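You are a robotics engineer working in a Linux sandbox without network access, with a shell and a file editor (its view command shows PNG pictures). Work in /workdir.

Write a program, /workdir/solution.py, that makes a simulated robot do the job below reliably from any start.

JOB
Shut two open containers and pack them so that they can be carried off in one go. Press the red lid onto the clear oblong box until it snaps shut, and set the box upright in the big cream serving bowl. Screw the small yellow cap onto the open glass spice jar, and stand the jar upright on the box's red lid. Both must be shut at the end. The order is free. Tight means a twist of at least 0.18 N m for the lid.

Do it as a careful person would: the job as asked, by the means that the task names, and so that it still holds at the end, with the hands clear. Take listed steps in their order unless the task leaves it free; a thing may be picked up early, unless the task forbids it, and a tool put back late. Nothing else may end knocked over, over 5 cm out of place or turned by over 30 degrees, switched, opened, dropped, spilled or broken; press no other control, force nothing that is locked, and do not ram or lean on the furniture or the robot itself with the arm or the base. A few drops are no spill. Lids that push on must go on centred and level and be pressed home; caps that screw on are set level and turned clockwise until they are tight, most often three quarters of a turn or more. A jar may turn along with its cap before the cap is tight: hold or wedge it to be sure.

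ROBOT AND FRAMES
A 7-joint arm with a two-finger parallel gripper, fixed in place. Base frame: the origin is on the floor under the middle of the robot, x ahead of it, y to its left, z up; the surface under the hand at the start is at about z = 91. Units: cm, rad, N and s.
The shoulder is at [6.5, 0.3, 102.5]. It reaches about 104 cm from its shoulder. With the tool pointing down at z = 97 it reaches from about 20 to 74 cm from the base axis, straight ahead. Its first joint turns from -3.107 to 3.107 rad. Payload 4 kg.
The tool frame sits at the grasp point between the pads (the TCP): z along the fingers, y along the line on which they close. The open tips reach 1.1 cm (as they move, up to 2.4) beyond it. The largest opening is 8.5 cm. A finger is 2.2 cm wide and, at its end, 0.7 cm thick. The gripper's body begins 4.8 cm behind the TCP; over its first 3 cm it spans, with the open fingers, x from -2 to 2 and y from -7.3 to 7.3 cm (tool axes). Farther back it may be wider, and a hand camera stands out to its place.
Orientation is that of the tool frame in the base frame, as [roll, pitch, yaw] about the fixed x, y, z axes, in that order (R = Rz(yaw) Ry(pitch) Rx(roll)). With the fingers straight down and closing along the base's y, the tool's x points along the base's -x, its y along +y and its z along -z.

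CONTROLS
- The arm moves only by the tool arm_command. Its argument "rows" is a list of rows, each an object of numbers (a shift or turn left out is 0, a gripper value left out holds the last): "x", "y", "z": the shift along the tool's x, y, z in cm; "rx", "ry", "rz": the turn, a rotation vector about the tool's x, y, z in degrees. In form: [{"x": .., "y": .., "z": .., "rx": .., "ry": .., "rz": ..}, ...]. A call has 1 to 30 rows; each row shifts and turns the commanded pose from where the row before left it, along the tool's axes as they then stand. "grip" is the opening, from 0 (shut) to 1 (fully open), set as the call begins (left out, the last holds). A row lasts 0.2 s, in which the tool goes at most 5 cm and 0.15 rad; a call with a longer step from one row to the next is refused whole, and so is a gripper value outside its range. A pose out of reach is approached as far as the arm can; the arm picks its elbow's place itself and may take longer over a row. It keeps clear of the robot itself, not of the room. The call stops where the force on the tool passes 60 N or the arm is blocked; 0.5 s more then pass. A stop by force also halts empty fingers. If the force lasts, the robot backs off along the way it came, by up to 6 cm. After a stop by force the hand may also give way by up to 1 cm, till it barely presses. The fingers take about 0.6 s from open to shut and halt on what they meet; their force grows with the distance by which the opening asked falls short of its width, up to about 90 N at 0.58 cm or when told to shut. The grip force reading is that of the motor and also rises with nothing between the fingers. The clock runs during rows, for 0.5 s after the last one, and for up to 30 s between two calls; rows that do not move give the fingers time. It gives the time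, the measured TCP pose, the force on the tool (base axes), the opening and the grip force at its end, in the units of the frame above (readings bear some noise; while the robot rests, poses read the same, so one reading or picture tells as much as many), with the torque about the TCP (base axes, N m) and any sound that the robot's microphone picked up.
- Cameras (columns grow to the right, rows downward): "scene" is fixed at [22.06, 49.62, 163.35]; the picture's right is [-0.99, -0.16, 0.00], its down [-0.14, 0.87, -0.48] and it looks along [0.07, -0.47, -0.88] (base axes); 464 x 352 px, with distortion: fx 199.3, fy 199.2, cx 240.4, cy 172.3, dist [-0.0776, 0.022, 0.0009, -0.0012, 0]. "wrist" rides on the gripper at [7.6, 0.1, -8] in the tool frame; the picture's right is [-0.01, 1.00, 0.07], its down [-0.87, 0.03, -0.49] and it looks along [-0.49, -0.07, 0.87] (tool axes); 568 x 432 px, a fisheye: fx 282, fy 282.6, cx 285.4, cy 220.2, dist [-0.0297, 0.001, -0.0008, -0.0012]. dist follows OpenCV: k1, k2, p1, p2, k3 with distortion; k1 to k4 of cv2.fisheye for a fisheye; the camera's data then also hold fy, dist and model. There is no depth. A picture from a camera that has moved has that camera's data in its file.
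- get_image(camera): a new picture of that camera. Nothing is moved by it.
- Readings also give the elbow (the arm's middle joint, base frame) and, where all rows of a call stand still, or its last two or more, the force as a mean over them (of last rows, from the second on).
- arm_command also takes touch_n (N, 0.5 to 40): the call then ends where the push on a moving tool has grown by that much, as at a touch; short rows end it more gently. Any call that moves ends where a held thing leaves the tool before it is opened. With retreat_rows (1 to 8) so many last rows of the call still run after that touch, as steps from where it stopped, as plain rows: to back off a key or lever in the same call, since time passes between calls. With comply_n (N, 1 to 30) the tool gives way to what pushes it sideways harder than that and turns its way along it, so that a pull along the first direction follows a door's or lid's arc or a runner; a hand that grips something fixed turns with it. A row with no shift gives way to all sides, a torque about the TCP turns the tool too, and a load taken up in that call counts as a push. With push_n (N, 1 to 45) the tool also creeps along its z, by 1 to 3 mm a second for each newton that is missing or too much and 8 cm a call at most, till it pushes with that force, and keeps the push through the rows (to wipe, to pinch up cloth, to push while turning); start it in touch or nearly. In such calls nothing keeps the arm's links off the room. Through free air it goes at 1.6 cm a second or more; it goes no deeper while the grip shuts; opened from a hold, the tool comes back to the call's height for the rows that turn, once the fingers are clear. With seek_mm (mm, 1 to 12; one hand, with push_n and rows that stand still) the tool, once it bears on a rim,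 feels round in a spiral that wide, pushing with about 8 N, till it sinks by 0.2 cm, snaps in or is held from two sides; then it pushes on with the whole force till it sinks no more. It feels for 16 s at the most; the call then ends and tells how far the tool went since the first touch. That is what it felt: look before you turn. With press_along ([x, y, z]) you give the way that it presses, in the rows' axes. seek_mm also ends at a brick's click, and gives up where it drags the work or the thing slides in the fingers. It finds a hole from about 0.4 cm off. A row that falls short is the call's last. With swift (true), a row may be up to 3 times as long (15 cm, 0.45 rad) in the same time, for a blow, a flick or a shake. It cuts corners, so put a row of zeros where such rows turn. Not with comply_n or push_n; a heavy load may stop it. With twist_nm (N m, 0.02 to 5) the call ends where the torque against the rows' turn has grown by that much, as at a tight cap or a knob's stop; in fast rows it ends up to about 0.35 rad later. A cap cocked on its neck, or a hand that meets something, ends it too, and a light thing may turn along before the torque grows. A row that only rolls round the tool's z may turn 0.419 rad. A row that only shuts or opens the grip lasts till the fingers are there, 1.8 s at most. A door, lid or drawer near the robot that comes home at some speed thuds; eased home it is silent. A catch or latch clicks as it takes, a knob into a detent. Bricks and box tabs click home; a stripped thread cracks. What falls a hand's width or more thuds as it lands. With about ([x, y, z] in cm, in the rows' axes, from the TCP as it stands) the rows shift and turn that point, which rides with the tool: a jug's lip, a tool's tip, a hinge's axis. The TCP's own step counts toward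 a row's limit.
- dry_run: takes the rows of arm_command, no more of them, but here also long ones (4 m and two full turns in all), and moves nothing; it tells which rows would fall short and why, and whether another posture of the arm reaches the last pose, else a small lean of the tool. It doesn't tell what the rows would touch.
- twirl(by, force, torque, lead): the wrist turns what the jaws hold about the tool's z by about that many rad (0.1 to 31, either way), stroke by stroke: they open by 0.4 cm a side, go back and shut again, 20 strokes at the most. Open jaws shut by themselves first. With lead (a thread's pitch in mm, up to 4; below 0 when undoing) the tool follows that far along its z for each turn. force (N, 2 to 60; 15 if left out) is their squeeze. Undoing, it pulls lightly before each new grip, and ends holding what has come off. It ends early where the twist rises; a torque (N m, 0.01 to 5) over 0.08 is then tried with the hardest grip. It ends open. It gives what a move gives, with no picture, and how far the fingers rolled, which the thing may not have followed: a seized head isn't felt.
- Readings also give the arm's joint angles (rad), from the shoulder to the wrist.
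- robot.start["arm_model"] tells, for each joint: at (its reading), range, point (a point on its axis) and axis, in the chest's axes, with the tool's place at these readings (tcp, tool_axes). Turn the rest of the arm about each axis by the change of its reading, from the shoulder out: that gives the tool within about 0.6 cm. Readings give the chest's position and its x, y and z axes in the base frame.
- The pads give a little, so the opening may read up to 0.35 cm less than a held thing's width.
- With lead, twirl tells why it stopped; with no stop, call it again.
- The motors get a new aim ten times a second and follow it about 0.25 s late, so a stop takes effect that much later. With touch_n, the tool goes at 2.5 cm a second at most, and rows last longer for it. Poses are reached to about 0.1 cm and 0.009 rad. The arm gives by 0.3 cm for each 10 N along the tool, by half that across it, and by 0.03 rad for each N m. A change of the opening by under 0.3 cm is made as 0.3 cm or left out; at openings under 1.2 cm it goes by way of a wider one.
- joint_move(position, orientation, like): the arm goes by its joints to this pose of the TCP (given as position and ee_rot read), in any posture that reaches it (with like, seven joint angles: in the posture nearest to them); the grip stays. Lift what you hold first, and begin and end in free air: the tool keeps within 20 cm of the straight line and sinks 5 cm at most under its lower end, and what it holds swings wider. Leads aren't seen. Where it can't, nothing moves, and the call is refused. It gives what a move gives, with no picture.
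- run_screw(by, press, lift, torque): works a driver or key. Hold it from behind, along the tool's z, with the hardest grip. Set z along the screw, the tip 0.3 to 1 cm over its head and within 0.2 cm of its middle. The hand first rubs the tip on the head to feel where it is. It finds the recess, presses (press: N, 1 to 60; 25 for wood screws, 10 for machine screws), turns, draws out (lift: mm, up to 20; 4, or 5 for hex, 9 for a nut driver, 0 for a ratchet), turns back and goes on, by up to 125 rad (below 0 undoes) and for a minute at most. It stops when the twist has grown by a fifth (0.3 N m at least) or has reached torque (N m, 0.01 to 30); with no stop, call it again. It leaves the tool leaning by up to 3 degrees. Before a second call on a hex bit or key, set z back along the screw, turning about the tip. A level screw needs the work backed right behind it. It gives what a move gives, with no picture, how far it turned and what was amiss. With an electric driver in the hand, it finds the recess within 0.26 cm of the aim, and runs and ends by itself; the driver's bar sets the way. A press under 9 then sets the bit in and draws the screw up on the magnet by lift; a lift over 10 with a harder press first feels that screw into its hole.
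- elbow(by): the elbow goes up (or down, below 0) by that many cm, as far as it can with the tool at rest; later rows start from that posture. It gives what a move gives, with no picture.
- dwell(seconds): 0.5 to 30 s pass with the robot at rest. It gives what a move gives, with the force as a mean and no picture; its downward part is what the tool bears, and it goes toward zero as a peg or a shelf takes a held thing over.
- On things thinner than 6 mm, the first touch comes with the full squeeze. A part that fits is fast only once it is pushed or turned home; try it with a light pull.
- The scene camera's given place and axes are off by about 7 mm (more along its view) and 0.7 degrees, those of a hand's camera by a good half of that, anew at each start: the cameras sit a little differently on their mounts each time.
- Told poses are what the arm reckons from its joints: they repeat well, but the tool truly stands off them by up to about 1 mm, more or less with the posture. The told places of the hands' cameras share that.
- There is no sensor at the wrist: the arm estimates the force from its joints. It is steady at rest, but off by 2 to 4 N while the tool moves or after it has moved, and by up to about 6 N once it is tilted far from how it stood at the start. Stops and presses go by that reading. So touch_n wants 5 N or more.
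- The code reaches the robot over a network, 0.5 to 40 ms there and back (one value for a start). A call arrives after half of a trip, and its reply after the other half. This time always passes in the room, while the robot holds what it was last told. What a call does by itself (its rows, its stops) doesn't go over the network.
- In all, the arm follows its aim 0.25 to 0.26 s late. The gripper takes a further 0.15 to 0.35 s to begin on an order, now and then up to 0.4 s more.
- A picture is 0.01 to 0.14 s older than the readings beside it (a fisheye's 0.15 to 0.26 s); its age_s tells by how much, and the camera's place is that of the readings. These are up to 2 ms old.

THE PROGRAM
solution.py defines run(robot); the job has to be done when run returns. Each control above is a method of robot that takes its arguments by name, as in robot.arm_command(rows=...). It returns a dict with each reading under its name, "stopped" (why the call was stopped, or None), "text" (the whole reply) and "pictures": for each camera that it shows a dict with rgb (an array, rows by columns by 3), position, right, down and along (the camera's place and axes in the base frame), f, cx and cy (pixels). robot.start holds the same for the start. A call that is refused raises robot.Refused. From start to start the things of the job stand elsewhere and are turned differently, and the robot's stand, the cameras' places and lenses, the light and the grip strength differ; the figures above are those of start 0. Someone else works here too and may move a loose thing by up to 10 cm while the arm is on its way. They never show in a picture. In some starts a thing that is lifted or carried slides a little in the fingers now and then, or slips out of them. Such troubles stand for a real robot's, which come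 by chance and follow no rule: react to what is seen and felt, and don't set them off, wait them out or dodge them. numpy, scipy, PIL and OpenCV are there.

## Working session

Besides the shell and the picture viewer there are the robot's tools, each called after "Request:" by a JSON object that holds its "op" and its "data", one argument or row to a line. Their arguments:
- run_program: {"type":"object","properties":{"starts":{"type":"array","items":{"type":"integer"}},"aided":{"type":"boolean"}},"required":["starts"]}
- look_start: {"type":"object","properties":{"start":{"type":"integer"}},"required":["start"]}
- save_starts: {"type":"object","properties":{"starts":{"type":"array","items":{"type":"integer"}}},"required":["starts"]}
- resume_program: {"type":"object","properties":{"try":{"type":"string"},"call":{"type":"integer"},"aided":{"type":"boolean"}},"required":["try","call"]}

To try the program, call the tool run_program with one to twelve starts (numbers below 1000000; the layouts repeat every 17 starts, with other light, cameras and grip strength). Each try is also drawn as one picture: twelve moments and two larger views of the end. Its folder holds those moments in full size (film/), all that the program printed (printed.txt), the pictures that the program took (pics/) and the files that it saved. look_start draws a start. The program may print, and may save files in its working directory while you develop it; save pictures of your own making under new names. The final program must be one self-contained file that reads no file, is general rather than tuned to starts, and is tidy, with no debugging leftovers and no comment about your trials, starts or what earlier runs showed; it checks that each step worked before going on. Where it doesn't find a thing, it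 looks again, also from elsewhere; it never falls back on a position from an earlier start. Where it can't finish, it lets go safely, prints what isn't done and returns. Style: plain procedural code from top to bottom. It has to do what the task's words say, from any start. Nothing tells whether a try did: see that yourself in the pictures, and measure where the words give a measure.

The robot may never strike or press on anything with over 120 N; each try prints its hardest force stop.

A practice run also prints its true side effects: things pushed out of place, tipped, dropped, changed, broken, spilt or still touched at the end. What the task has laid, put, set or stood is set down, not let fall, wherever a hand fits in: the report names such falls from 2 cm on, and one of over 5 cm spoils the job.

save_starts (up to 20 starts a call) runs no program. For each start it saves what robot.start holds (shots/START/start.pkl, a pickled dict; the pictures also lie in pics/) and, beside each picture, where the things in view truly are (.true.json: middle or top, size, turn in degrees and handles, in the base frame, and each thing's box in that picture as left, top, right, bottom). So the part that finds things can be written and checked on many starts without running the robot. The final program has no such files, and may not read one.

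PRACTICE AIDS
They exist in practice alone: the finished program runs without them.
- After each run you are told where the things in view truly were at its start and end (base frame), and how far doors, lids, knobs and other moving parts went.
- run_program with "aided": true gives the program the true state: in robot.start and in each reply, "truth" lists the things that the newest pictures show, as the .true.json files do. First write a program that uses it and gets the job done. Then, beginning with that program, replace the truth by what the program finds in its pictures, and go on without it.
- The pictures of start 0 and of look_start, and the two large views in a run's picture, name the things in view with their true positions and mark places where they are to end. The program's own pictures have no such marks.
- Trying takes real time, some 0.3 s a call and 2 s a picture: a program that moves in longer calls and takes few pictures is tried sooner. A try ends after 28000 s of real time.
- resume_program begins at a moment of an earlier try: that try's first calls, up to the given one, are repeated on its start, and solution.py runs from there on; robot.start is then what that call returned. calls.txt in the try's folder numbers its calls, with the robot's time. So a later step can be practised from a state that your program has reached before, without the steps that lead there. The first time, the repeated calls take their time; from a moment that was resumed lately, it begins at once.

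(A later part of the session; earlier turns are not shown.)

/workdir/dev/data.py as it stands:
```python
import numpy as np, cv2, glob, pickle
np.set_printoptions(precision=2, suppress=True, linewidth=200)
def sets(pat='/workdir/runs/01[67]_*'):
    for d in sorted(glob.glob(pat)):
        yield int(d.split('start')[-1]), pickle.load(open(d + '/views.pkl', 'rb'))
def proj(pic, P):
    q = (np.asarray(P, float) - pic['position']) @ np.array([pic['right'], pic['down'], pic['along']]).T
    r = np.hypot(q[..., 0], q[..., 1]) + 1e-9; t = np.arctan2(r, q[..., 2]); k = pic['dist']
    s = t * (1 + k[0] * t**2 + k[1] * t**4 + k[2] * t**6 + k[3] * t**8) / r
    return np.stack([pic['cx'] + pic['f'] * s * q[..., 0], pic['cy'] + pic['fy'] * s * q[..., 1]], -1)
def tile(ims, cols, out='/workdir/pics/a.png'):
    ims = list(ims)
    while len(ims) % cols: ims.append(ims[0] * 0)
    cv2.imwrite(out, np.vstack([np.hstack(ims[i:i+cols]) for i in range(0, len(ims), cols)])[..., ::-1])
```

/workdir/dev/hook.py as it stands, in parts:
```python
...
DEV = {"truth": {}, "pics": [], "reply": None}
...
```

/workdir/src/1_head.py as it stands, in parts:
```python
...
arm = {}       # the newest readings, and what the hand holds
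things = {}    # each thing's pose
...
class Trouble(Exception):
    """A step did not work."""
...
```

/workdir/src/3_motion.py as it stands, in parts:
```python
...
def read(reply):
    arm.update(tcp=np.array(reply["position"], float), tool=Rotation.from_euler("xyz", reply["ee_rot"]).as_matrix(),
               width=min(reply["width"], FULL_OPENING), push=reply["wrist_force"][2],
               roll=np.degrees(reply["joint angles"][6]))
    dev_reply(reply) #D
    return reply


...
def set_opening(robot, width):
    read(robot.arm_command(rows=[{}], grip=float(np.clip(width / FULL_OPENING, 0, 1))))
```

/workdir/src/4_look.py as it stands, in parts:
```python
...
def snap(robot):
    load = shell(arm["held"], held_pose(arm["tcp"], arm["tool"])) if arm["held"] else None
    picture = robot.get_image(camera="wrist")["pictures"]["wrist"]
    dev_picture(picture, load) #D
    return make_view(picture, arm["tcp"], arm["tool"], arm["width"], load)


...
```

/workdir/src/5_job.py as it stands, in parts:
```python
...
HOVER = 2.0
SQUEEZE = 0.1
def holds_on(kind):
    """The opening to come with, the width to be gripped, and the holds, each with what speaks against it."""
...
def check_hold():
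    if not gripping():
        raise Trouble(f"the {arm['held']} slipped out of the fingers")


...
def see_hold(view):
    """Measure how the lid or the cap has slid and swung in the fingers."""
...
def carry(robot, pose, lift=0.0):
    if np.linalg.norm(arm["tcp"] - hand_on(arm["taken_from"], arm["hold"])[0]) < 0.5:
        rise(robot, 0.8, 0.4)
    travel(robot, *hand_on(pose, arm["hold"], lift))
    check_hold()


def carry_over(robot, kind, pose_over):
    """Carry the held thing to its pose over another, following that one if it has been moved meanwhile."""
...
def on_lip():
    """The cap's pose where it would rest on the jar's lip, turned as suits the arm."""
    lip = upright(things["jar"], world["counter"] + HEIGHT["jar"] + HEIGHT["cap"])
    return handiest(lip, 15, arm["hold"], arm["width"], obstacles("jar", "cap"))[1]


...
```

```bash
cd /workdir && cat src/5_job.py; cat dev/hook.py; cat dev/build.sh; cat dev/x4.py
```

```text
# ---------------------------------------------------------------- taking and putting

HOVER = 2.0
SQUEEZE = 0.1


def holds_on(kind):
    """The opening to come with, the width to be gripped, and the holds, each with what speaks against it."""
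    if kind == "lid":
        across, height = RIM / 2 - SHAPE["lid"][1], tip_reach(0) - RECESS + 0.06
        return 2.5, RIM, [(0.3 * abs(along), (np.array([along, across, height]), pointing(yaw)))
                          for along in (0, -2, 2) for yaw in (0, 180)]
    if kind == "box":
        walls = (((0, -3.9, -0.3), 0), ((7.5, 0, -0.3), 90))
        return 3.0, 0.4, [(0.01 * (lean + yaw), (np.array(place), pointing(yaw + turn, lean)))
                          for place, yaw in walls for turn in (0, 180) for lean in (0, 15, 30)]
    if tall[kind] > 5:
        return 7.5, 4.25, [(0.01 * abs(lean - 30), ((6.3 - tall[kind]) * UP, pointing(0, lean))) for lean in (15, 30, 45)]
    return 6.0, 3.85, [(0.05 * abs(lean), ((0.75 + 0.015 * abs(lean)) * UP, pointing(0, lean))) for lean in (0, -18, 18)]


def handiest(pose, every, hold, width, points, lift=HOVER):
    """Of a thing's like-looking turns, the one that suits this hold best, with what speaks against it."""
    options = []
    for turn in range(0, 360, every):
        alike = upright(pose, pose[2], pose[3] + turn)
        roll = posture(*hand_on(alike, hold))[2]
        options.append((awkwardness(alike, hold, width, points, lift) + 0.002 * abs(roll), alike))
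    return min(options, key=lambda option: option[0])


def choose(kind, goal, support=None):
    """The best way to bring a thing to its goal: what speaks against it, the hold, and both poses turned to suit."""
    width, _, holds = holds_on(kind)
    every, options = 180 if kind in ("lid", "box") else 15, []
    for cost, hold in holds:
        taking, start = handiest(things[kind], every, hold, width, obstacles(kind))
        putting, end = handiest(goal, every if support else 15, hold, width, obstacles(kind, support), 2 * HOVER)
        options.append((cost + taking + putting, hold, start, end))
    print("   choose", kind, [round(float(o[0]), 1) for o in options]) #D
    return min(options, key=lambda option: option[0])


def close_on(robot, kind, hold):
    """Grip gently: a hard grip squeezes a smooth thing out of the fingers."""
    width = holds_on(kind)[1]
    if kind != "lid":
        set_opening(robot, 0)
        if abs(arm["width"] - width) > 0.35:
            raise Trouble(f"the fingers missed the {kind}")
        width = arm["width"]
        set_opening(robot, width + 0.4)
    set_opening(robot, width - SQUEEZE)
    arm.update(held=kind, hold=hold, gripped=arm["width"], taken_from=things[kind].copy())


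def gripping():
    return arm["width"] > arm["gripped"] - 0.06


def check_hold():
    if not gripping():
        raise Trouble(f"the {arm['held']} slipped out of the fingers")


def touch_top(robot, kind, tool):
    """Touch the middle of the lid or the cap with shut fingers, and take over its height."""
    pose, normal = things[kind], axes_of(things[kind])[:, 2]
    tcp = pose[:3] - tip_reach(0) * tool[:, 2] + (1.1 * abs(normal @ tool[:, 0]) - RECESS * (kind == "lid")) * normal
    set_opening(robot, 0)
    travel(robot, tcp + (HOVER + RECESS) * normal, tool)
    if kind == "lid" and not still_there(kind, snap(robot)):
        raise Trouble("the lid has moved")
    settle(robot, tcp + 1.2 * normal, tool, 0.15)
    if not feel(robot, -2.6 * normal):
        raise Trouble(f"the {kind} was not felt")
    dev_state("touch") #D
    pose[:3] += normal * (normal @ (arm["tcp"] - tcp))


def pinch_rim(robot, hold):
    """Take the lid by its raised rim. The rim is so low that its height is felt first."""
    touch_top(robot, "lid", hand_on(things["lid"], hold)[1])
    tcp, tool = hand_on(things["lid"], hold)
    glide(robot, arm["tcp"] - 1.2 * tool[:, 2])
    set_opening(robot, holds_on("lid")[0])
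    settle(robot, tcp - tool[:, 2], tool, 0.1)
    settle(robot, tcp, tool, (0.12, 0.12, 0.03))
    close_on(robot, "lid", hold)
    dev_state("pinched") #D


def clear_of(hold):
    """How far the hand has to be drawn back for its fingers to be clear of the thing."""
    return (tip_reach(0) - hold[0][2] + 1.0) / -hold[1][2, 2]


def reach_round(robot, kind, hold):
    """Come down on a thing with open fingers."""
    set_opening(robot, holds_on(kind)[0])
    tcp, tool = hand_on(things[kind], hold)
    travel(robot, tcp - clear_of(hold) * tool[:, 2], tool)
    if not still_there(kind, snap(robot)):
        raise Trouble(f"the {kind} has moved")
    if glide(robot, tcp, tool, 0.45, touch_n=9):
        raise Trouble(f"the hand met something on its way to the {kind}")
    settle(robot, tcp, tool, 0.1)


def release(robot):
    """Open the fingers and draw them back."""
    kind = arm["held"]
    ease_off(robot)
    pose = held_pose(arm["tcp"], arm["tool"])
    things[kind], arm["held"] = upright(pose, pose[2], pose[3]), None
    set_opening(robot, holds_on(kind)[0])
    glide(robot, *within_reach(arm["tcp"] - clear_of(arm["hold"]) * arm["tool"][:, 2], arm["tool"]))
    dev_state("released") #D


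def see_hold(view):
    """Measure how the lid or the cap has slid and swung in the fingers."""
    kind = arm["held"]
    view = dict(view, open=open_sight(view, arm["tcp"], arm["width"], None))
    pose = held_pose(arm["tcp"], arm["tool"])
    slack = (1, 1, 0.3, 1, 3, 3, 0, 0) if kind == "lid" else (0.2, 0.2, 1, 0, 1, 1, 0, 0)
    found, _, share = fit({kind: pose}, {kind: slack}, [view], (1.5, 0.9, 0.5, 0.3))
    dev_pose("in hand share %.2f" % share[kind], kind, found[kind]); dev_pose("   expected", kind, pose) #D
    if share[kind] < 0.5:
        raise Trouble(f"the {kind} does not sit right in the fingers")
    found[kind][3] = pose[3]
    (place, axes), (seen_place, seen_axes) = arm["hold"], hold_of(found[kind])
    arm["hold"] = (np.r_[seen_place[0], place[1:]], seen_axes) if kind == "lid" else (np.r_[place[:2], seen_place[2]], axes)


def carry(robot, pose, lift=0.0):
    if np.linalg.norm(arm["tcp"] - hand_on(arm["taken_from"], arm["hold"])[0]) < 0.5:
        rise(robot, 0.8, 0.4)
    travel(robot, *hand_on(pose, arm["hold"], lift))
    check_hold()


def carry_over(robot, kind, pose_over):
    """Carry the held thing to its pose over another, following that one if it has been moved meanwhile."""
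    for _ in range(3):
        carry(robot, pose_over())
        view = snap(robot)
        if still_there(kind, view):
            return view
        yaw = things[kind][3]
        pose = locate(robot, kind)
        things[kind] = upright(pose, pose[2], yaw + wrap(pose[3] - yaw, 180))
    raise Trouble(f"the {kind} keeps moving")


def lower(robot, goal):
    """Lower the held thing over its goal till it stands."""
    tcp, tool = hand_on(goal, arm["hold"])
    settle(robot, np.r_[tcp[:2], arm["tcp"][2]], tool, 0.1)
    if not feel(robot, tcp - 1.2 * UP - arm["tcp"], 0.1):
        raise Trouble(f"nothing bears the {arm['held']}")
    dev_state("down") #D
    check_hold()


def let_go(robot):
    """After trouble, put back what is still held, or note where it fell, and draw the hand clear."""
    read(robot.dwell(seconds=1))
    kind = arm["held"]
    if kind and gripping():
        place = handy_place(kind, arm["taken_from"])
        ease_off(robot)
        rise(robot, HOVER, 0.4)
        carry(robot, place, HOVER)
        lower(robot, place)
        release(robot)
        return
    if kind:
        pose = held_pose(arm["tcp"], arm["tool"])
        things[kind], arm["held"] = upright(pose, world["counter"] + tall[kind], pose[3]), None
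    ease_off(robot)
    set_opening(robot, arm["width"] + 1.5)
    glide(robot, *within_reach(arm["tcp"] - 3 * arm["tool"][:, 2], arm["tool"]), 0.5)


def spot_cost(kind, places):
    """What speaks against working on a thing at these places: reach, the counter's edge and things nearby."""
    points = obstacles(kind)
    needed = SHAPE[kind][0] + np.where(points[:, 2] > world["counter"] + tall[kind] + 1, 10, 6)
    lack = np.array([(needed - apart(points, place)).max() for place in places])
    return np.maximum([lack, apart(places, SHOULDER) - 56, SHAPE[kind][0] + 5 - from_edge(places)], 0).sum(0)


def handy_place(kind, near):
    """The thing's pose at the nearest place with room to work on it."""
    places = world["bare"][::3]
    place = places[np.argmin(spot_cost(kind, places) + 0.1 * apart(places, near))]
    return upright(place, world["counter"] + tall[kind], near[3])


def make_handy(robot, kind):
    _, hold, things[kind], goal = choose(kind, handy_place(kind, things[kind]))
    reach_round(robot, kind, hold)
    close_on(robot, kind, hold)
    carry(robot, goal, 1.2)
    lower(robot, goal)
    release(robot)
    locate(robot, kind)


# ---------------------------------------------------------------- the box

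# The lid's way onto the box: along, across, its top over the box's, roll and pitch. The lid has hardly any play,
# so first an end tab and then one side of the skirt hook over the light box and draw it into line.
SEATING = np.array([(0.7, 0.4, 3.7, 0, 4), (0.7, 0.4, 2.65, 0, 4), (-0.2, 0.4, 2.65, 0, 4), (-0.55, 0.4, 2.25, 0, 0),
                    (-0.45, 0.75, 1.9, -8, 0), (-0.45, -0.15, 1.9, -8, 0), (-0.45, -0.55, 1.05, 0, 0)])


def over_box(along, across, height, roll=0.0, pitch=0.0):
    box = things["box"]
    return np.r_[box[:3] + axes_of(box) @ (along, across, height), box[3], roll, pitch, 0, 0]


def beside_box():
    """A pose of the lid from which the camera sees the box past it."""
    for across in (4.5, 3.5, 2.5, 1.5):
        pose = over_box(0, across, 4.4, 8)
        if room_for("lid", pose, obstacles("lid", "box")) > 1.5:
            break
    return pose


def tilt_of(pose):
    return np.degrees(np.arccos(min(axes_of(pose)[2, 2], 1.0)))


def lay_lid(robot):
    flat = tilt_of(things["lid"]) < 2.5 and things["lid"][2] < world["counter"] + HEIGHT["lid"] + 1
    cost, hold, things["lid"], goal = choose("lid", over_box(0, 0, 1), "box")
    things["box"][3] = goal[3]
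    pinch_rim(robot, hold)
    if flat:
        set_counter(things["lid"][2] - HEIGHT["lid"])
    for _ in range(3):
        see_hold(carry_over(robot, "box", beside_box))
        side = -np.sign(axes_of(things["box"])[:, 1] @ (things["box"][:3] - SHOULDER))
        stages = SEATING * (1, side, 1, side, 1)
        settle(robot, *hand_on(over_box(*stages[0]), arm["hold"]), 0.08)
        path = np.vstack([np.linspace(a, b, 6)[1:] for a, b in zip(stages, stages[1:])])
        caught = follow(robot, [hand_on(over_box(*stage), arm["hold"]) for stage in path], touch_n=12)
        dev_fit(caught) #D
        check_hold()
        if not caught:
            release(robot)
            things["box"][:2], things["lid"][2] = things["lid"][:2], world["counter"] + SHUT_BOX
            return
        rise(robot, over_box(*stages[0])[2] - held_pose(arm["tcp"], arm["tool"])[2], 0.4)
    raise Trouble("the lid does not go onto the box")


def fingertip(kind, *without):
    """Tool axes, as near to upright as the arm reaches, with which to press on a thing."""
    above = upright(things[kind], things[kind][2] + tip_reach(0), bearing(arm["tool"][:, 0]))
    options = []
    for lean in (0, 6, 12):
        hold = (np.zeros(3), pointing(0, lean))
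        cost, pose = handiest(above, 15, hold, 0, obstacles(kind, *without))
        options.append((cost + 0.1 * lean, hand_on(pose, hold)[1]))
    return min(options, key=lambda option: option[0])[1]


def lid_lies_right(robot):
    """Whether the lid lies level with its skirt down round the box. The fingers stay on it if it does."""
    if abs(things["lid"][2] - world["counter"] - SHUT_BOX) > 1 or tilt_of(things["lid"]) > 2:
        return False
    touch_top(robot, "lid", fingertip("lid", "box"))
    print("loose top", round(things["lid"][2] - world["counter"], 2)) #D
    if abs(things["lid"][2] - world["counter"] - SHUT_BOX) < 0.38:
        return True
    rise(robot, HOVER)
    return False


def shut_box(robot):
    if apart(locate(robot, "lid"), things["box"]) > 12:
        locate(robot, "box")
    if not lid_lies_right(robot):
        lay_lid(robot)
        if not lid_lies_right(robot):
            raise Trouble("the lid lies askew on the box")
    for force in (25, 45, 45):
        reply = read(robot.arm_command(rows=[{}] * 8, push_n=force, press_along=(-UP @ arm["tool"]).tolist()))
        dev_state("pressed") #D
        if "snap" in str(reply.get("heard")):
            break
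    else:
        raise Trouble("the lid did not snap shut")
    tall["lid"], things["lid"][2] = SHUT_BOX, world["counter"] + SHUT_BOX
    del things["box"]
    ease_off(robot)
    rise(robot, HOVER)


def stow_box(robot):
    top = world["counter"] + BOX_IN_BOWL + SHUT_BOX
    locate(robot, "bowl")
    locate(robot, "lid")
    _, hold, things["lid"], goal = choose("lid", upright(things["bowl"], top))
    pinch_rim(robot, hold)
    see_hold(carry_over(robot, "bowl", lambda: upright(things["bowl"], top + 3.0, goal[3])))
    lower(robot, upright(things["bowl"], top, goal[3]))
    release(robot)
    lid = locate(robot, "lid")
    if abs(lid[2] - top) > 1 or tilt_of(lid) > 5:
        raise Trouble("the box does not stand upright in the bowl")


# ---------------------------------------------------------------- the jar

def centre(robot, kind, height):
    """Grip a round thing twice, crosswise if there is room, which tells exactly where its middle is."""
    width, points, options = holds_on(kind)[0], obstacles(kind), []
    hold = ((height - tall[kind]) * UP, pointing(0))
    turns = [upright(things[kind], things[kind][2], yaw) for yaw in range(0, 450, 15)]
    costs = [awkwardness(pose, hold, width, points, HOVER) + 0.001 * abs(posture(*hand_on(pose, hold))[2]) for pose in turns]
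    for first, steps in product(range(24), (6, 4, 3, 0)):
        options.append((max(costs[first:first + steps + 1]) + 0.1 * (6 - steps) ** 2, first, 15 * steps))
    cost, first, angle = min(options)
    print("centre cost", kind, round(cost, 2), angle) #D
    pose = things[kind] = turns[first]
    reach_round(robot, kind, hold)
    for turn in sorted({0, angle}):
        arm["held"], hold = None, (hold[0], pointing(turn))
        set_opening(robot, width)
        settle(robot, *hand_on(pose, hold), 0.08)
        close_on(robot, kind, hold)
        jaws = arm["tool"][:, 1]
        pose[:3] += jaws * (jaws @ (arm["tcp"] - pose[:3]))
    dev_pose("centred", kind, pose) #D
    arm["hold"] = hold_of(pose)


def on_lip():
    """The cap's pose where it would rest on the jar's lip, turned as suits the arm."""
    lip = upright(things["jar"], world["counter"] + HEIGHT["jar"] + HEIGHT["cap"])
    return handiest(lip, 15, arm["hold"], arm["width"], obstacles("jar", "cap"))[1]


def lay_cap(robot):
    """Bring the cap onto the jar's neck. It stays in the hand."""
    centre(robot, "jar", 6.8)
    release(robot)
    centre(robot, "cap", 2.55)
    see_hold(carry_over(robot, "jar", lambda: on_lip() + (0, 0, HOVER, 0, 0, 0, 0, 0)))
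    goal = on_lip()
    settle(robot, *hand_on(goal, arm["hold"], 0.4), (0.04, 0.04, 0.15))
    dev_state("cap over jar") #D
    if not feel(robot, -2.4 * UP):
        raise Trouble("the jar is not under the cap")
    dev_state("cap touch") #D
    if held_pose(arm["tcp"], arm["tool"])[2] > goal[2] - 0.6:
        read(robot.arm_command(rows=[{}] * 2, push_n=10, seek_mm=4))
        dev_state("CHECK seek") #D
    check_hold()
    if held_pose(arm["tcp"], arm["tool"])[2] > goal[2] - 0.6:
        raise Trouble("the cap does not go onto the neck")


def free_sweep():
    """The yaws, from first to last, through which the hand can turn clockwise where it stands."""
    points = obstacles("jar", "cap")
    yaws = bearing(arm["tcp"] - SHOULDER) + np.arange(110, -111, -10)
    free = [room(arm["tcp"], pointing(yaw), 6, points) > 2 for yaw in yaws]
    runs = [[yaw for yaw, _ in run] for clear, run in groupby(zip(yaws, free), lambda pair: pair[1]) if clear]
    if max(map(len, runs), default=0) < 6:
        raise Trouble("there is no room to turn the cap")
    return max(runs, key=len)


def wind_back(robot, yaw):
    """Take a new grip on the cap at this yaw."""
    ease_off(robot)
    tcp = arm["tcp"]
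    set_opening(robot, 6)
    follow(robot, swing((tcp, arm["tool"]), (tcp, pointing(yaw)), 2))
    settle(robot, tcp, pointing(yaw), 0.07)
    set_opening(robot, 0)
    check_hold()


def screw_down(robot):
    """Run the cap down, then tighten it, pressing the jar on the counter so that it can't turn along."""
    yaws = free_sweep()
    for _ in range(int(np.ceil(400 / (yaws[0] - yaws[-1])))):
        wind_back(robot, yaws[0])
        read(robot.arm_command(rows=[{"rz": 10.0}] * (len(yaws) - 1), push_n=10, twist_nm=0.3))
        dev_state("stroke") #D
    for twist in (0.4, 0.35, 0.3, 0.26, 0.22, 0.19):
        wind_back(robot, yaws[0])
        read(robot.arm_command(rows=[{}] * 6, push_n=45))
        stopped = read(robot.arm_command(rows=[{"rz": 3.0}] * min(len(yaws) * 3 - 3, 20), push_n=45, twist_nm=twist))["stopped"]
        dev_state("tighten %g" % twist) #D
        if stopped and "torque" in stopped:
            print("CHECK tight at", twist) #D
            return True
    return False


def shut_jar(robot):
    unwind(robot)
    if spot_cost("jar", locate(robot, "jar")[None, :3])[0] > 2:
        make_handy(robot, "jar")
    locate(robot, "cap")
    lay_cap(robot)
    tight = screw_down(robot)
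    release(robot)
    if not tight:
        raise Trouble("the cap did not come tight")
    things["cap"], tall["cap"] = upright(things["cap"], world["counter"] + SHUT_JAR), SHUT_JAR
    del things["jar"]


def stow_jar(robot):
    top = things["lid"][2] - RECESS + SHUT_JAR
    locate(robot, "cap")
    _, hold, things["cap"], goal = choose("cap", upright(things["lid"], top), "lid")
    reach_round(robot, "cap", hold)
    close_on(robot, "cap", hold)
    carry_over(robot, "lid", lambda: upright(things["lid"], top + 3.0, goal[3]))
    lower(robot, upright(things["lid"], top, goal[3]))
    release(robot)
    cap = locate(robot, "cap")
    if apart(cap, things["lid"]) > 2:
        raise Trouble("the jar does not stand on the lid")


STEPS = ((take_stock, "find the things"), (shut_box, "shut the box"), (stow_box, "set the box in the bowl"),
         (shut_jar, "shut the jar"), (stow_jar, "stand the jar on the box"))


def succeeds(robot, step):
    try:
        step(robot)
        return True
    except (Trouble, robot.Refused) as trouble:
        print("TROUBLE", step.__name__, trouble); dev_state("trouble") #D
        return False


def run(robot):
    arm.update(held=None)
    tall.update(HEIGHT)
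    world.update(counter=91.0, mount=np.zeros(6), clutter=np.zeros((0, 3)))
    read(robot.start)
    steps, failures = list(STEPS), 0
    while steps and failures < 6:
        if succeeds(robot, steps[0][0]):
            steps, failures = steps[1:], 0
        else:
            failures += 1
            if not any(succeeds(robot, let_go) for _ in range(3)):
                break
    succeeds(robot, unwind)
    print("Not done: " + ", ".join(name for _, name in steps) if steps else "Done.")


import pickle, time, sys, io
np.set_printoptions(precision=2, suppress=True, linewidth=220)
DEV = {"truth": {}, "pics": [], "reply": None}
DEV_NAMES = {"food box": "box", "cumin jar": "jar", "serving bowl": "bowl"}

def dev_truth(reply):
    for t in reply.get("truth") or []:
        if "centre" not in t or "size" not in t: continue
        n = t["name"]
        if n == "lid": n = "lid" if max(t["size"]) > 8 else "cap"
        n = DEV_NAMES.get(n, n)
        old = DEV["truth"].get(n)
        if old and (n in SHAPE or n in ("salt shaker", "pepper mill")) and apart(np.array(old["centre"]), np.array(t["centre"])) > 1.6 and arm.get("held") not in (n, {"box": "lid", "jar": "cap"}.get(n, "")):
            print("   MOVED", n, old["centre"], old["yaw"], "->", t["centre"], t["yaw"], t["tilt"], "t", DEV["reply"]["t"], "tcp", arm["tcp"])
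        if n == arm.get("held"):
            off = (np.array(t["centre"]) - arm["tcp"]) @ arm["tool"]
            if DEV.get("off") is not None and np.linalg.norm(off - DEV["off"]) > 0.22: print("   SLID", n, off - DEV["off"], "tilt", t["tilt"], "t", DEV["reply"]["t"], "w", arm["width"])
            DEV["off"] = off
        if not arm.get("held"): DEV["off"] = None
        DEV["truth"][n] = t

def dev_reply(reply):
    DEV["reply"] = reply
    dev_truth(reply)
    e = dev_extra(reply)
    if any("touch" not in x and "asked" not in x for x in e): print("   !! t", reply["t"], e)

def dev_extra(r):
    return [l[:200] for l in r['text'].split('\n') if l.split(':')[0] not in ('t','position','ee_rot','wrist_force','moment','width','grasp_force','joint angles','elbow','chest position','chest axes',"joints allow a turn about the tool's z of") and not l.startswith(("mean", "stops so"))]

def dev_start(robot):
    DEV["out"] = sys.stdout; sys.stdout = DEV["log"] = io.StringIO()
    get = robot.get_image
    def get_image(**kw):
        r = get(**kw); dev_truth(r); return r
    robot.get_image = get_image

def dev_picture(picture, load):
    DEV["pics"].append(dict(pic=picture, p=arm["tcp"], R=arm["tool"], w=arm["width"], load=load, truth=dict(DEV["truth"]),
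                            things={k: v.copy() for k, v in things.items()}, tall=dict(tall), held=arm["held"], hold=arm.get("hold"),
                            mount=world["mount"].copy(), counter=world["counter"], t=DEV["reply"]["t"],
                            stack=[f.name for f in __import__("traceback").extract_stack()][-6:-2]))

def dev_unmoved(kind):
    t = DEV["truth"].get(kind)
    return t is not None and apart(np.array(t["centre"]), things[kind]) < 0.7

def dev_pose(tag, kind, pose):
    t = DEV["truth"].get(kind)
    if t is None: print(" #%d" % len(DEV["pics"]), tag, kind, pose); return
    print(" #%d" % len(DEV["pics"]), tag, kind, pose[:3], "err", np.r_[(pose[:3] - [*t["centre"][:2], t["foot_top_z"][1]]) @ turned(UP, pose[3]), wrap(pose[3] - t["yaw"], 180) * (kind in ("lid", "box"))], pose[4:], "tilt", t["tilt"])

def dev_fit(stage):
    T = DEV["truth"]
    if "lid" in T and "box" in T:
        print("   stage", stage, (np.array(T["lid"]["centre"]) - [*T["box"]["centre"][:2], T["box"]["foot_top_z"][1] - 0.84]) @ axes_of(things["box"]), wrap(T["lid"]["yaw"] - T["box"]["yaw"], 180), T["lid"]["tilt"], "box", T["box"]["centre"], T["box"]["tilt"], arm["width"])

def dev_state(tag):
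    r = DEV["reply"]
    near = [(k, t["centre"], t["yaw"], t["tilt"]) for k, t in DEV["truth"].items() if k in SHAPE and apart(np.array(t["centre"]), arm["tcp"]) < 9]
    print(" ", tag, "t", r["t"], arm["tcp"] - [0, 0, world["counter"]], "F", r["wrist_force"], "Mz", r["moment"][2], "w", r["width"], "q7 %.0f" % arm["roll"], *near, (r["stopped"] or "")[:45])

def dev_end():
    pickle.dump(DEV["pics"], open("views.pkl", "wb"))
    sys.stdout = DEV["out"]; text = DEV["log"].getvalue(); open("log.txt", "w").write(text)
    print("\n".join([l[:170] for l in text.split("\n") if any(k in l for k in ("TROUBLE", "MOVED", "SLID", "CHECK", "Done", "Not done"))][:25]))
    print("end t", DEV["reply"]["t"], "pictures", len(DEV["pics"]), "cpu %.0f" % time.process_time())

dev_run = run
def run(robot):
    dev_start(robot)
    try: dev_run(robot)
    except SystemExit: print("TROUBLE gave up (dev)")
    finally: dev_end()
#!/bin/sh
cd /workdir
if [ "$1" = final ]; then cat src/*.py | grep -v '#D$' > solution.py; else cat src/*.py dev/hook.py $2 > solution.py; fi
python -m py_compile solution.py && wc -l solution.py

def trials(robot, kind, hold, grips, opening):
    T = DEV["truth"]
    def now():
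        return upright(np.array(T[kind]["centre"]), things[kind][2], T[kind]["yaw"])
    def st():
        off = (np.array(T[kind]["centre"]) - arm["tcp"]) @ arm["tool"]
        return "%.1f/%d" % (off[2], T[kind]["tilt"])
    home = now()
    for trial, grip in enumerate(grips):
        things[kind] = handiest(now(), 180 if kind == "lid" else 15, hold, opening, obstacles(kind))[1]
        tool = hand_on(things[kind], hold)[1]
        if kind == "lid" and (trial == 0 or lost):
            touch_top(robot, "lid", tool); rise(robot, 1.2)
        lost = False
        set_opening(robot, opening)
        tcp, tool = hand_on(things[kind], hold)
        travel(robot, tcp - clear_of(hold) * tool[:, 2], tool)
        settle(robot, tcp, tool, (0.12, 0.12, 0.03 if kind == "lid" else 0.1))
        out = [st()]
        set_opening(robot, grip)
        out.append(st() + " F%.0f w%.2f |" % (DEV["reply"]["grasp_force"], arm["width"])); base = arm["tcp"].copy()
        shift = np.r_[(home - now())[:2], 0]
        try:
            if T[kind]["tilt"] < 6:
                rise(robot, 0.8, 0.4); out.append(st())
                rise(robot, 2.2, 1.0); out.append(st())
                for d in (2, -2, 2, -2, 2, -2, 0):
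                    glide(robot, base + shift + (0, d, 3 + d / 2), step=1.5)
                    if d <= 0: out.append(st())
                glide(robot, base + shift + 0.3 * UP, step=0.8); out.append(st())
        except Trouble as t:
            out.append("LOST w%.2f" % arm["width"]); lost = True
        print("RES", kind, grip, *out, file=DEV["out"])
        set_opening(robot, opening); glide(robot, arm["tcp"] - clear_of(hold) * tool[:, 2])
        if T[kind]["tilt"] > 3: print("RES tilted", file=DEV["out"]); break

def dev_run(robot):
    arm.update(held=None); tall.update(HEIGHT)
    world.update(counter=91.0, mount=np.zeros(6), clutter=np.zeros((0, 3)))
    read(robot.start)
    take_stock(robot)
    for _ in range(3):
        if succeeds(robot, shut_box):
            snap(robot)
            trials(robot, "lid", holds_on("lid")[2][0][1], [1.1, 1.05, 1.0] * 3, 2.3)
            break
        let_go(robot)
    locate(robot, "cap")
    trials(robot, "cap", holds_on("cap")[2][0][1], [3.8, 3.7] * 2, 6)
    locate(robot, "jar")
    trials(robot, "jar", holds_on("jar")[2][1][1], [4.15, 4.05] * 2, 7.5)
```

```bash
cd /workdir && grep TROUBLE runs/030_*/log.txt | cut -c1-200; grep -n "MOVED" runs/030_start5/log.txt | head -5 | cut -c1-220; sed -n 1,45p runs/030_start5/log.txt | cut -c1-230
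```

```text
37:   MOVED box [52.5, -3.0, 97.8] -145.0 -> [52.1, -0.7, 98.8] -145.0 0 t 201.9 tcp [ 54.55  -4.3  104.71]
38:   MOVED lid [52.5, -3.1, 100.7] -145.0 -> [52.1, -0.7, 101.7] -145.0 0 t 201.9 tcp [ 54.55  -4.3  104.71]
39:   MOVED box [52.1, -0.7, 98.8] -145.0 -> [52.2, -4.7, 96.8] -145.0 0 t 203.0 tcp [ 54.65  -8.34 102.7 ]
40:   MOVED lid [52.1, -0.7, 101.7] -145.0 -> [52.2, -4.7, 99.7] -145.0 0 t 203.0 tcp [ 54.65  -8.34 102.7 ]
41:   MOVED box [52.2, -4.7, 96.8] -145.0 -> [52.2, -0.6, 99.0] -145.0 0 t 204.4 tcp [ 54.59  -4.18 104.88]
 #10 survey lid [51.14 25.9  94.25] err [ 0.13 -0.21 -0.25  0.11] [ 0.    0.    0.02 -0.02] tilt 0
 #10 survey cap [54.08 -9.4  93.37] err [ 0.18  0.   -0.23  0.  ] [ 0.    0.   -0.03 -0.03] tilt 0
 #10 survey bowl [ 50.   -36.23 101.47] err [-0.1  -0.13 -0.33  0.  ] [ 0.    0.    0.02 -0.02] tilt 0
 #10 survey box [54.8   5.4  97.62] err [-0.16 -0.25 -0.18 -2.  ] [0. 0. 0. 0.] tilt 0
 #10 survey jar [ 64.8  -15.4  101.57] err [ 0.2  -0.1  -0.23 -0.  ] [0. 0. 0. 0.] tilt 0
   spot jar 0.48
 #12 refine share 0.81 jar [ 64.6  -15.39 101.57] err [ 0.   -0.09 -0.23 -0.  ] [0. 0. 0. 0.] tilt 0
   spot box 0.66
 #14 refine share 1.00 box [54.7   5.59 97.62] err [-0.15 -0.04 -0.18 -0.1 ] [0.   0.   0.06 0.04] tilt 0
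   spot lid 0.99
 #16 refine share 1.00 lid [51.   25.79 94.3 ] err [ 0.08 -0.03 -0.2  -0.07] [-0.45 -0.26  0.02 -0.02] tilt 0
   spot box 0.65
 #18 refine share 1.00 box [54.7   5.61 97.62] err [-0.13 -0.01 -0.18 -0.1 ] [0.   0.   0.06 0.03] tilt 0
   choose lid [0.2, 0.2, 0.8, 0.8, 0.8, 0.8]
 #19 refine share 1.00 lid [51.12 25.67 94.21] err [ 0.08  0.1  -0.29 -0.13] [0.79 0.28 0.15 0.01] tilt 0
  touch t 99.0 [51.04 25.81  5.02] F [-1.2, 1.5, 2.0] Mz -0.02 w 0.0 q7 60 ('lid', [51.0, 25.7, 93.6], -66.0, 0) stopped in row 19: the force on the tool chan
  pinched t 105.6 [47.07 24.06  5.05] F [0.5, 1.5, 2.9] Mz 0.02 w 1.2 q7 58 ('lid', [51.0, 25.8, 93.6], -66.0, 0) 
 #20 refine share 0.09 box [54.83  5.45 97.99] err [-7.04 -4.74  0.09 -1.3 ] [0.   0.   0.06 0.03] tilt 0
CHECK False box truly moved
   spot box 0.64
 #22 refine share 0.98 box [51.53 -2.52 97.99] err [-0.13 -0.05  0.09 -0.28] [0.   0.   0.13 0.06] tilt 0
   spot box 0.67
 #24 refine share 0.95 box [51.57 -2.5  97.99] err [-0.09 -0.06  0.09  0.02] [0.   0.   0.13 0.04] tilt 0
 #25 refine share 1.00 box [51.65 -2.71 97.99] err [ 0.14  0.28  0.09 -0.04] [ 0.    0.   -0.01  0.06] tilt 0
 #25 in hand share 0.96 lid [ 54.24  -6.29 102.23] err [-0.04  0.01 -0.67 -0.25] [ 8.15 -0.31  0.    0.  ] tilt 8
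 #25    expected lid [ 54.15  -6.14 102.28] err [-0.05 -0.16 -0.62  0.01] [ 8.17 -0.11  0.    0.  ] tilt 8
   stage False [0.   0.   0.94] 0.0 0 box [52.2, -2.7, 94.8] 0 1.2
  released t 146.9 [49.77  0.81 10.49] F [-0.4, -0.2, -0.4] Mz -0.29 w 2.49 q7 24 ('box', [52.2, -2.7, 94.8], -145.0, 0) ('lid', [52.2, -2.7, 97.8], -145.0, 0) 
 #26 refine share 0.98 lid [52.23 -2.83 98.8 ] err [ 0.05  0.13  0.1  -0.02] [ 0.25  0.47  0.04 -0.02] tilt 0
  touch t 157.4 [52.37 -2.69  8.89] F [-0.3, 1.8, 2.5] Mz -0.17 w 0.0 q7 -13 ('box', [52.2, -2.7, 94.8], -145.0, 0) ('lid', [52.2, -2.7, 97.8], -145.0, 0) ('cap', [53.9, -9.4, 92.7], -78.0, 0) stopped in row 24: the force on the t
loose top 6.92
  pressed t 159.5 [52.4  -2.69  8.82] F [-3.6, 1.5, 23.8] Mz -0.17 w 0.0 q7 -14 ('box', [52.2, -2.7, 94.8], -145.0, 0) ('lid', [52.3, -2.7, 97.8], -145.0, 0) ('cap', [53.9, -9.4, 92.7], -78.0, 0) 
   !! t 161.6 ['heard: snap']
  pressed t 161.6 [52.36 -2.68  8.72] F [-8.6, 2.1, 45.5] Mz -0.21 w 0.0 q7 -14 ('box', [52.3, -2.7, 94.8], -145.0, 0) ('lid', [52.3, -2.7, 97.7], -145.0, 0) ('cap', [53.9, -9.4, 92.7], -78.0, 0) 
 #28 refine share 1.00 lid [52.29 -2.9  98.7 ] err [-0.04 -0.22  0.1  -0.1 ] [ 1.99 -0.58  0.09  0.02] tilt 0
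  touch t 173.6 [52.22 -2.67  8.74] F [0.7, -0.3, 3.0] Mz -0.25 w 0.0 q7 29 ('box', [52.2, -2.7, 94.8], -145.0, 0) ('lid', [52.2, -2.7, 97.7], -145.0, 0) ('cap', [53.9, -9.4, 92.7], -78.0, 0) stopped in row 23: the force on the to
   MOVED box [52.5, -3.0, 97.8] -145.0 -> [52.1, -0.7, 98.8] -145.0 0 t 201.9 tcp [ 54.55  -4.3  104.71]
   MOVED lid [52.5, -3.1, 100.7] -145.0 -> [52.1, -0.7, 101.7] -145.0 0 t 201.9 tcp [ 54.55  -4.3  104.71]
   MOVED box [52.1, -0.7, 98.8] -145.0 -> [52.2, -4.7, 96.8] -145.0 0 t 203.0 tcp [ 54.65  -8.34 102.7 ]
   MOVED lid [52.1, -0.7, 101.7] -145.0 -> [52.2, -4.7, 99.7] -145.0 0 t 203.0 tcp [ 54.65  -8.34 102.7 ]
   MOVED box [52.2, -4.7, 96.8] -145.0 -> [52.2, -0.6, 99.0] -145.0 0 t 204.4 tcp [ 54.59  -4.18 104.88]
   MOVED lid [52.2, -4.7, 99.7] -145.0 -> [52.2, -0.6, 101.9] -145.0 0 t 204.4 tcp [ 54.59  -4.18 104.88]
   MOVED box [52.2, -0.6, 99.0] -145.0 -> [52.2, -4.8, 96.8] -145.0 0 t 205.7 tcp [ 54.63  -8.35 102.7 ]
   MOVED lid [52.2, -0.6, 101.9] -145.0 -> [52.2, -4.8, 99.7] -145.0 0 t 205.7 tcp [ 54.63  -8.35 102.7 ]
   MOVED box [52.2, -4.8, 96.8] -145.0 -> [52.2, -0.6, 98.9] -145.0 0 t 207.0 tcp [ 54.6   -4.24 104.83]
```

```bash
cd /workdir && cat dev/off.py; ls runs | tail -30; ls runs/030_start5 runs/030_start5/film | head -40
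```

```text
"""offline harness: exec source, load surveys"""
import sys, os, glob, pickle, time; sys.path.insert(0, '/workdir/dev')
from data import tile
src = "".join(open(f).read() for f in sorted(glob.glob('/workdir/src/*.py')))
exec("\n".join(l for l in src.split("\n") if not l.endswith("#D")).split("def run(")[0])
np.set_printoptions(precision=2, suppress=True, linewidth=200)
NAMES = {"food box": "box", "cumin jar": "jar", "serving bowl": "bowl"}
def truth_of(l):
    T = l['truth']
    return {NAMES.get(k, k): v for k, v in T.items()}
def view_of(l): return make_view(l['pic'], l['p'], l['R'], l['w'], l.get('load'))
def surveys(pats=('016', '017', '021', '024')):
    f = '/workdir/dev/cal2.pkl'
    cal = pickle.load(open(f, 'rb')) if os.path.exists(f) else {}
    for pat in pats:
        for d in sorted(glob.glob('/workdir/runs/%s*' % pat)):
            if not os.path.exists(d + '/views.pkl'): continue
            L = pickle.load(open(d + '/views.pkl', 'rb')); name = d.split('/')[-1].replace('start', '')
            arm.update(held=None); tall.update(HEIGHT); things.clear()
            world.update(counter=91.0, mount=np.zeros(6), clutter=np.zeros((0, 3)))
            V = [view_of(l) for l in L[:8]]
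            if name not in cal:
                rough = {k: search(k, V, *AREA, 91 + HEIGHT[k])[0] for k in ("lid", "cap", "bowl")}
                slack = {k: np.maximum(SLACK[k], (0, 0, 2, 0, 0, 0, 0, 0)) for k in rough}
                cal[name] = fit(rough, slack, V, (1.5, 0.9, 0.5, 0.3), (0.4, 0.4, 0.4, 0.5, 0.5, 0.5))
                pickle.dump(cal, open(f, 'wb'))
            found, mount, share = cal[name]
            things.update({k: v.copy() for k, v in found.items()}); world.update(mount=mount.copy(), counter=found["lid"][2] - HEIGHT["lid"])
            T = {}
            for l in L[:8]: T.update(truth_of(l))
            yield name, L, V, T
def tpose(T, k): return upright(np.array(T[k]['centre']), world['counter'] + HEIGHT[k], T[k]['yaw'])
022_start2
023_start2
024_start0
024_start1
024_start3
024_start4
024_start5
024_start6
025_start0
025_start5
025_start6
026_start0
026_start5
026_start6
027_start0
027_start5
027_start6
028_start0
028_start1
028_start3
028_start4
028_start5
028_start6
029_start1
029_start5
029_start6
030_start0
030_start1
030_start5
030_start6
runs/030_start5:
calls.txt
film
film.png
log.txt
pics
printed.txt
solution.py
views.pkl

runs/030_start5/film:
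00_0s.png
01_26s.png
02_60s.png
03_93s.png
04_121s.png
05_157s.png
06_187s.png
07_232s.png
08_288s.png
09_358s.png
10_446s.png
11_543s.png
```

```bash
cd /workdir && python - <<'EOF'
import re
p='src/5_job.py'; s=open(p).read()
s=s.replace("SQUEEZE = 0.1\n","SQUEEZE = 0.2\n")
s=s.replace('''    """Grip gently: a hard grip squeezes a smooth thing out of the fingers."""
    width = holds_on(kind)[1]
    if kind != "lid":
        set_opening(robot, 0)
        if abs(arm["width"] - width) > 0.35:
            raise Trouble(f"the fingers missed the {kind}")
        width = arm["width"]
        set_opening(robot, width + 0.4)
    set_opening(robot, width - SQUEEZE)
    arm.update(held=kind, hold=hold, gripped=arm["width"], taken_from=things[kind].copy())


def gripping():
    return arm["width"] > arm["gripped"] - 0.06
''','''    """Grip firmly enough to carry the thing, but not with all force."""
    width = holds_on(kind)[1]
    if kind != "lid":
        set_opening(robot, 0)
        if abs(arm["width"] - width) > 0.35:
            raise Trouble(f"the fingers missed the {kind}")
        width = arm["width"]
        set_opening(robot, width + 0.4)
    set_opening(robot, width - SQUEEZE)
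    arm.update(held=kind, hold=hold, gripped=width, taken_from=things[kind].copy())
    print("   gripped", kind, width, arm["width"], DEV["reply"]["grasp_force"]) #D
    check_hold()


def gripping():
    return arm["width"] > arm["gripped"] - SQUEEZE / 2
''')
s=s.replace('''    see_hold(carry_over(robot, "jar", lambda: on_lip() + (0, 0, HOVER, 0, 0, 0, 0, 0)))
    goal = on_lip()
''','''    goal = on_lip()
    carry(robot, goal, HOVER)
    see_hold(snap(robot))
''')
open(p,'w').write(s)
EOF
dev/build.sh dev
```

```text
1276 solution.py
```

Request:
{"op": "run_program", "data": {
  "starts": [2,3,4],
  "aided": true
}}

```text
start 2: the program ran to its end; ended at 552 s after 266 calls; force stops 0; side effects: none; picture: runs/031_start2/film.png
truly, at the start (base frame, cm): food box middle [53.2, 7.3, 94.3], turned -89.0 degrees; serving bowl top [53.5, -27.3, 92.1], turned -95.0 degrees; cumin jar middle [66.1, -6.3, 96.3], turned -65.0 degrees; lid middle [48.4, 34.8, 93.1], turned -120.0 degrees; serving bowl middle [53.5, -27.3, 96.3], turned -95.0 degrees; lid middle [42.2, -2.1, 92.2], turned -57.0 degrees
truly, at the end (base frame, cm): food box middle [53.2, -27.5, 96.7], turned 151.0 degrees; serving bowl top [53.4, -27.3, 92.1], turned -95.0 degrees; lid middle [53.3, -27.4, 99.6], turned -29.0 degrees; potato masher middle [67.3, 43.7, 94.2], turned 111.0 degrees; pepper mill head middle [61.0, 18.7, 105.6], turned to 0.0 degrees (shut 0.0, open 360.0); fork middle [77.8, 40.2, 92.3], turned 94.0 degrees; pepper mill middle [61.0, 18.7, 97.2], turned -133.0 degrees; lemon half middle [92.5, 40.9, 93.3]; salt shaker middle [67.3, 11.7, 95.7], turned -84.0 degrees; shot glass middle [75.2, 61.6, 94.3], turned -98.0 degrees; plastic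 board middle [94.0, 53.0, 91.8], turned -88.0 degrees; lemon half middle [101.6, 40.2, 94.0]; dip dish middle [64.0, 66.9, 92.8], turned -29.0 degrees; citrus press middle [98.5, 13.1, 96.3], turned -111.0 degrees; slotted strainer middle [97.0, 8.8, 96.5], turned -111.0 degrees; lemon middle [98.9, 63.6, 95.4], turned -54.0 degrees
truly, parts that move: pepper mill head turns from 0 (shut) to 360 (open) degrees: 0 at the start, 0 to 0 on the way, 0 at the end; citrus press lever turns from 143 (shut) to 0 (open) degrees: -0 at the start, -0 to -0 on the way, -0 at the end
   SLID cap [-0.15  0.01  0.18] tilt 0 t 392.4 w 6.08
CHECK tight at 0.4
TROUBLE lost sight of cap {'name': 'lid', 'centre': [62.1, -6.1, 100.7], 'size': [3.9, 3.9, 1.8], 'yaw': 122.0, 'tilt': 0, 'foot_top_z': [99.8, 101.6]}
TROUBLE lost sight of cap {'name': 'lid', 'centre': [53.7, -26.5, 109.5], 'size': [3.9, 3.9, 1.8], 'yaw': 111.0, 'tilt': 3, 'foot_top_z': [108.5, 110.5]}
TROUBLE lost sight of cap {'name': 'lid', 'centre': [53.7, -26.5, 109.5], 'size': [3.9, 3.9, 1.8], 'yaw': 111.0, 'tilt': 3, 'foot_top_z': [108.5, 110.5]}
TROUBLE gave up (dev)
end t 552.2 pictures 69 cpu 21

start 3: the program ran to its end; ended at 563 s after 266 calls; force stops 0; side effects: none; picture: runs/031_start3/film.png
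truly, at the start (base frame, cm): food box middle [49.3, 12.6, 94.7], turned 85.0 degrees; serving bowl top [54.2, -21.2, 92.5], turned 88.0 degrees; cumin jar middle [70.7, 9.2, 96.7], turned 56.0 degrees; lid middle [49.5, 34.3, 93.5], turned -120.0 degrees; lid middle [49.8, -3.1, 92.6], turned -42.0 degrees; pepper mill head middle [64.7, 22.6, 106.0], turned to 0.0 degrees (shut 0.0, open 360.0); pepper mill middle [64.7, 22.6, 97.6], turned -32.0 degrees; serving bowl middle [54.2, -21.2, 96.7], turned 88.0 degrees; salt shaker middle [72.7, 17.5, 96.1], turned -38.0 degrees
truly, at the end (base frame, cm): food box middle [54.3, -21.0, 97.2], turned -30.0 degrees; cumin jar middle [54.2, -21.0, 105.5], turned -93.0 degrees; lid middle [54.3, -21.1, 100.1], turned 150.0 degrees; lid middle [54.2, -21.2, 110.0], turned -40.0 degrees; serving bowl middle [54.2, -21.2, 96.7], turned 88.0 degrees
truly, parts that move: pepper mill head turns from 0 (shut) to 360 (open) degrees: 0 at the start, 0 to 0 on the way, 0 at the end; kitchen scale tare button slides from 0 (shut) to 2 (open) mm: -0 at the start, -0 to -0 on the way, -0 at the end; citrus press lever turns from 143 (shut) to 0 (open) degrees: -0 at the start, -0 to -0 on the way, -0 at the end
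   SLID lid [ 0.25 -2.69  7.09] tilt 0 t 180.7 w 1.0
TROUBLE stow_box stopped in row 4: the held thing left the tool; the commanded pose is now the measured one
   SLID cap [ 0.01 -0.15  0.25] tilt 0 t 464.4 w 6.0
CHECK tight at 0.22
Done.
end t 562.5 pictures 50 cpu 17

start 4: the program ran to its end; ended at 437 s after 215 calls; force stops 0; side effects: none; picture: runs/031_start4/film.png
truly, at the start (base frame, cm): food box middle [60.2, -2.5, 93.8], turned 91.0 degrees; serving bowl top [47.6, -40.4, 91.6], turned 175.0 degrees; cumin jar middle [70.2, -5.9, 95.8], turned 1.0 degrees; lid middle [42.7, 30.0, 92.6], turned -102.0 degrees; pepper mill head middle [66.2, 19.4, 105.1], turned to 0.0 degrees (shut 0.0, open 360.0); pepper mill middle [66.2, 19.4, 96.7], turned -122.0 degrees
truly, at the end (base frame, cm): food box middle [47.8, -39.5, 96.2], turned 135.0 degrees; cumin jar middle [70.2, -5.9, 95.8], turned 1.0 degrees; lid middle [47.6, -39.7, 99.1], turned 135.0 degrees; serving bowl middle [47.2, -39.8, 95.8], turned 176.0 degrees; lid middle [50.8, -14.1, 91.7], turned -104.0 degrees
truly, parts that move: pepper mill head turns from 0 (shut) to 360 (open) degrees: 0 at the start, 0 to 0 on the way, 0 at the end; citrus press lever turns from 143 (shut) to 0 (open) degrees: -0 at the start, -0 to -0 on the way, -0 at the end
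   SLID lid [ 0.04 -0.03 -0.41] tilt 6 t 209.6 w 1.2
TROUBLE stow_box the box does not stand upright in the bowl
TROUBLE stow_box the lid slipped out of the fingers
TROUBLE stow_box the lid slipped out of the fingers
TROUBLE stow_box the lid slipped out of the fingers
TROUBLE stow_box the lid slipped out of the fingers
TROUBLE stow_box the lid slipped out of the fingers
Not done: set the box in the bowl, shut the jar, stand the jar on the box
end t 436.7 pictures 54 cpu 16
```

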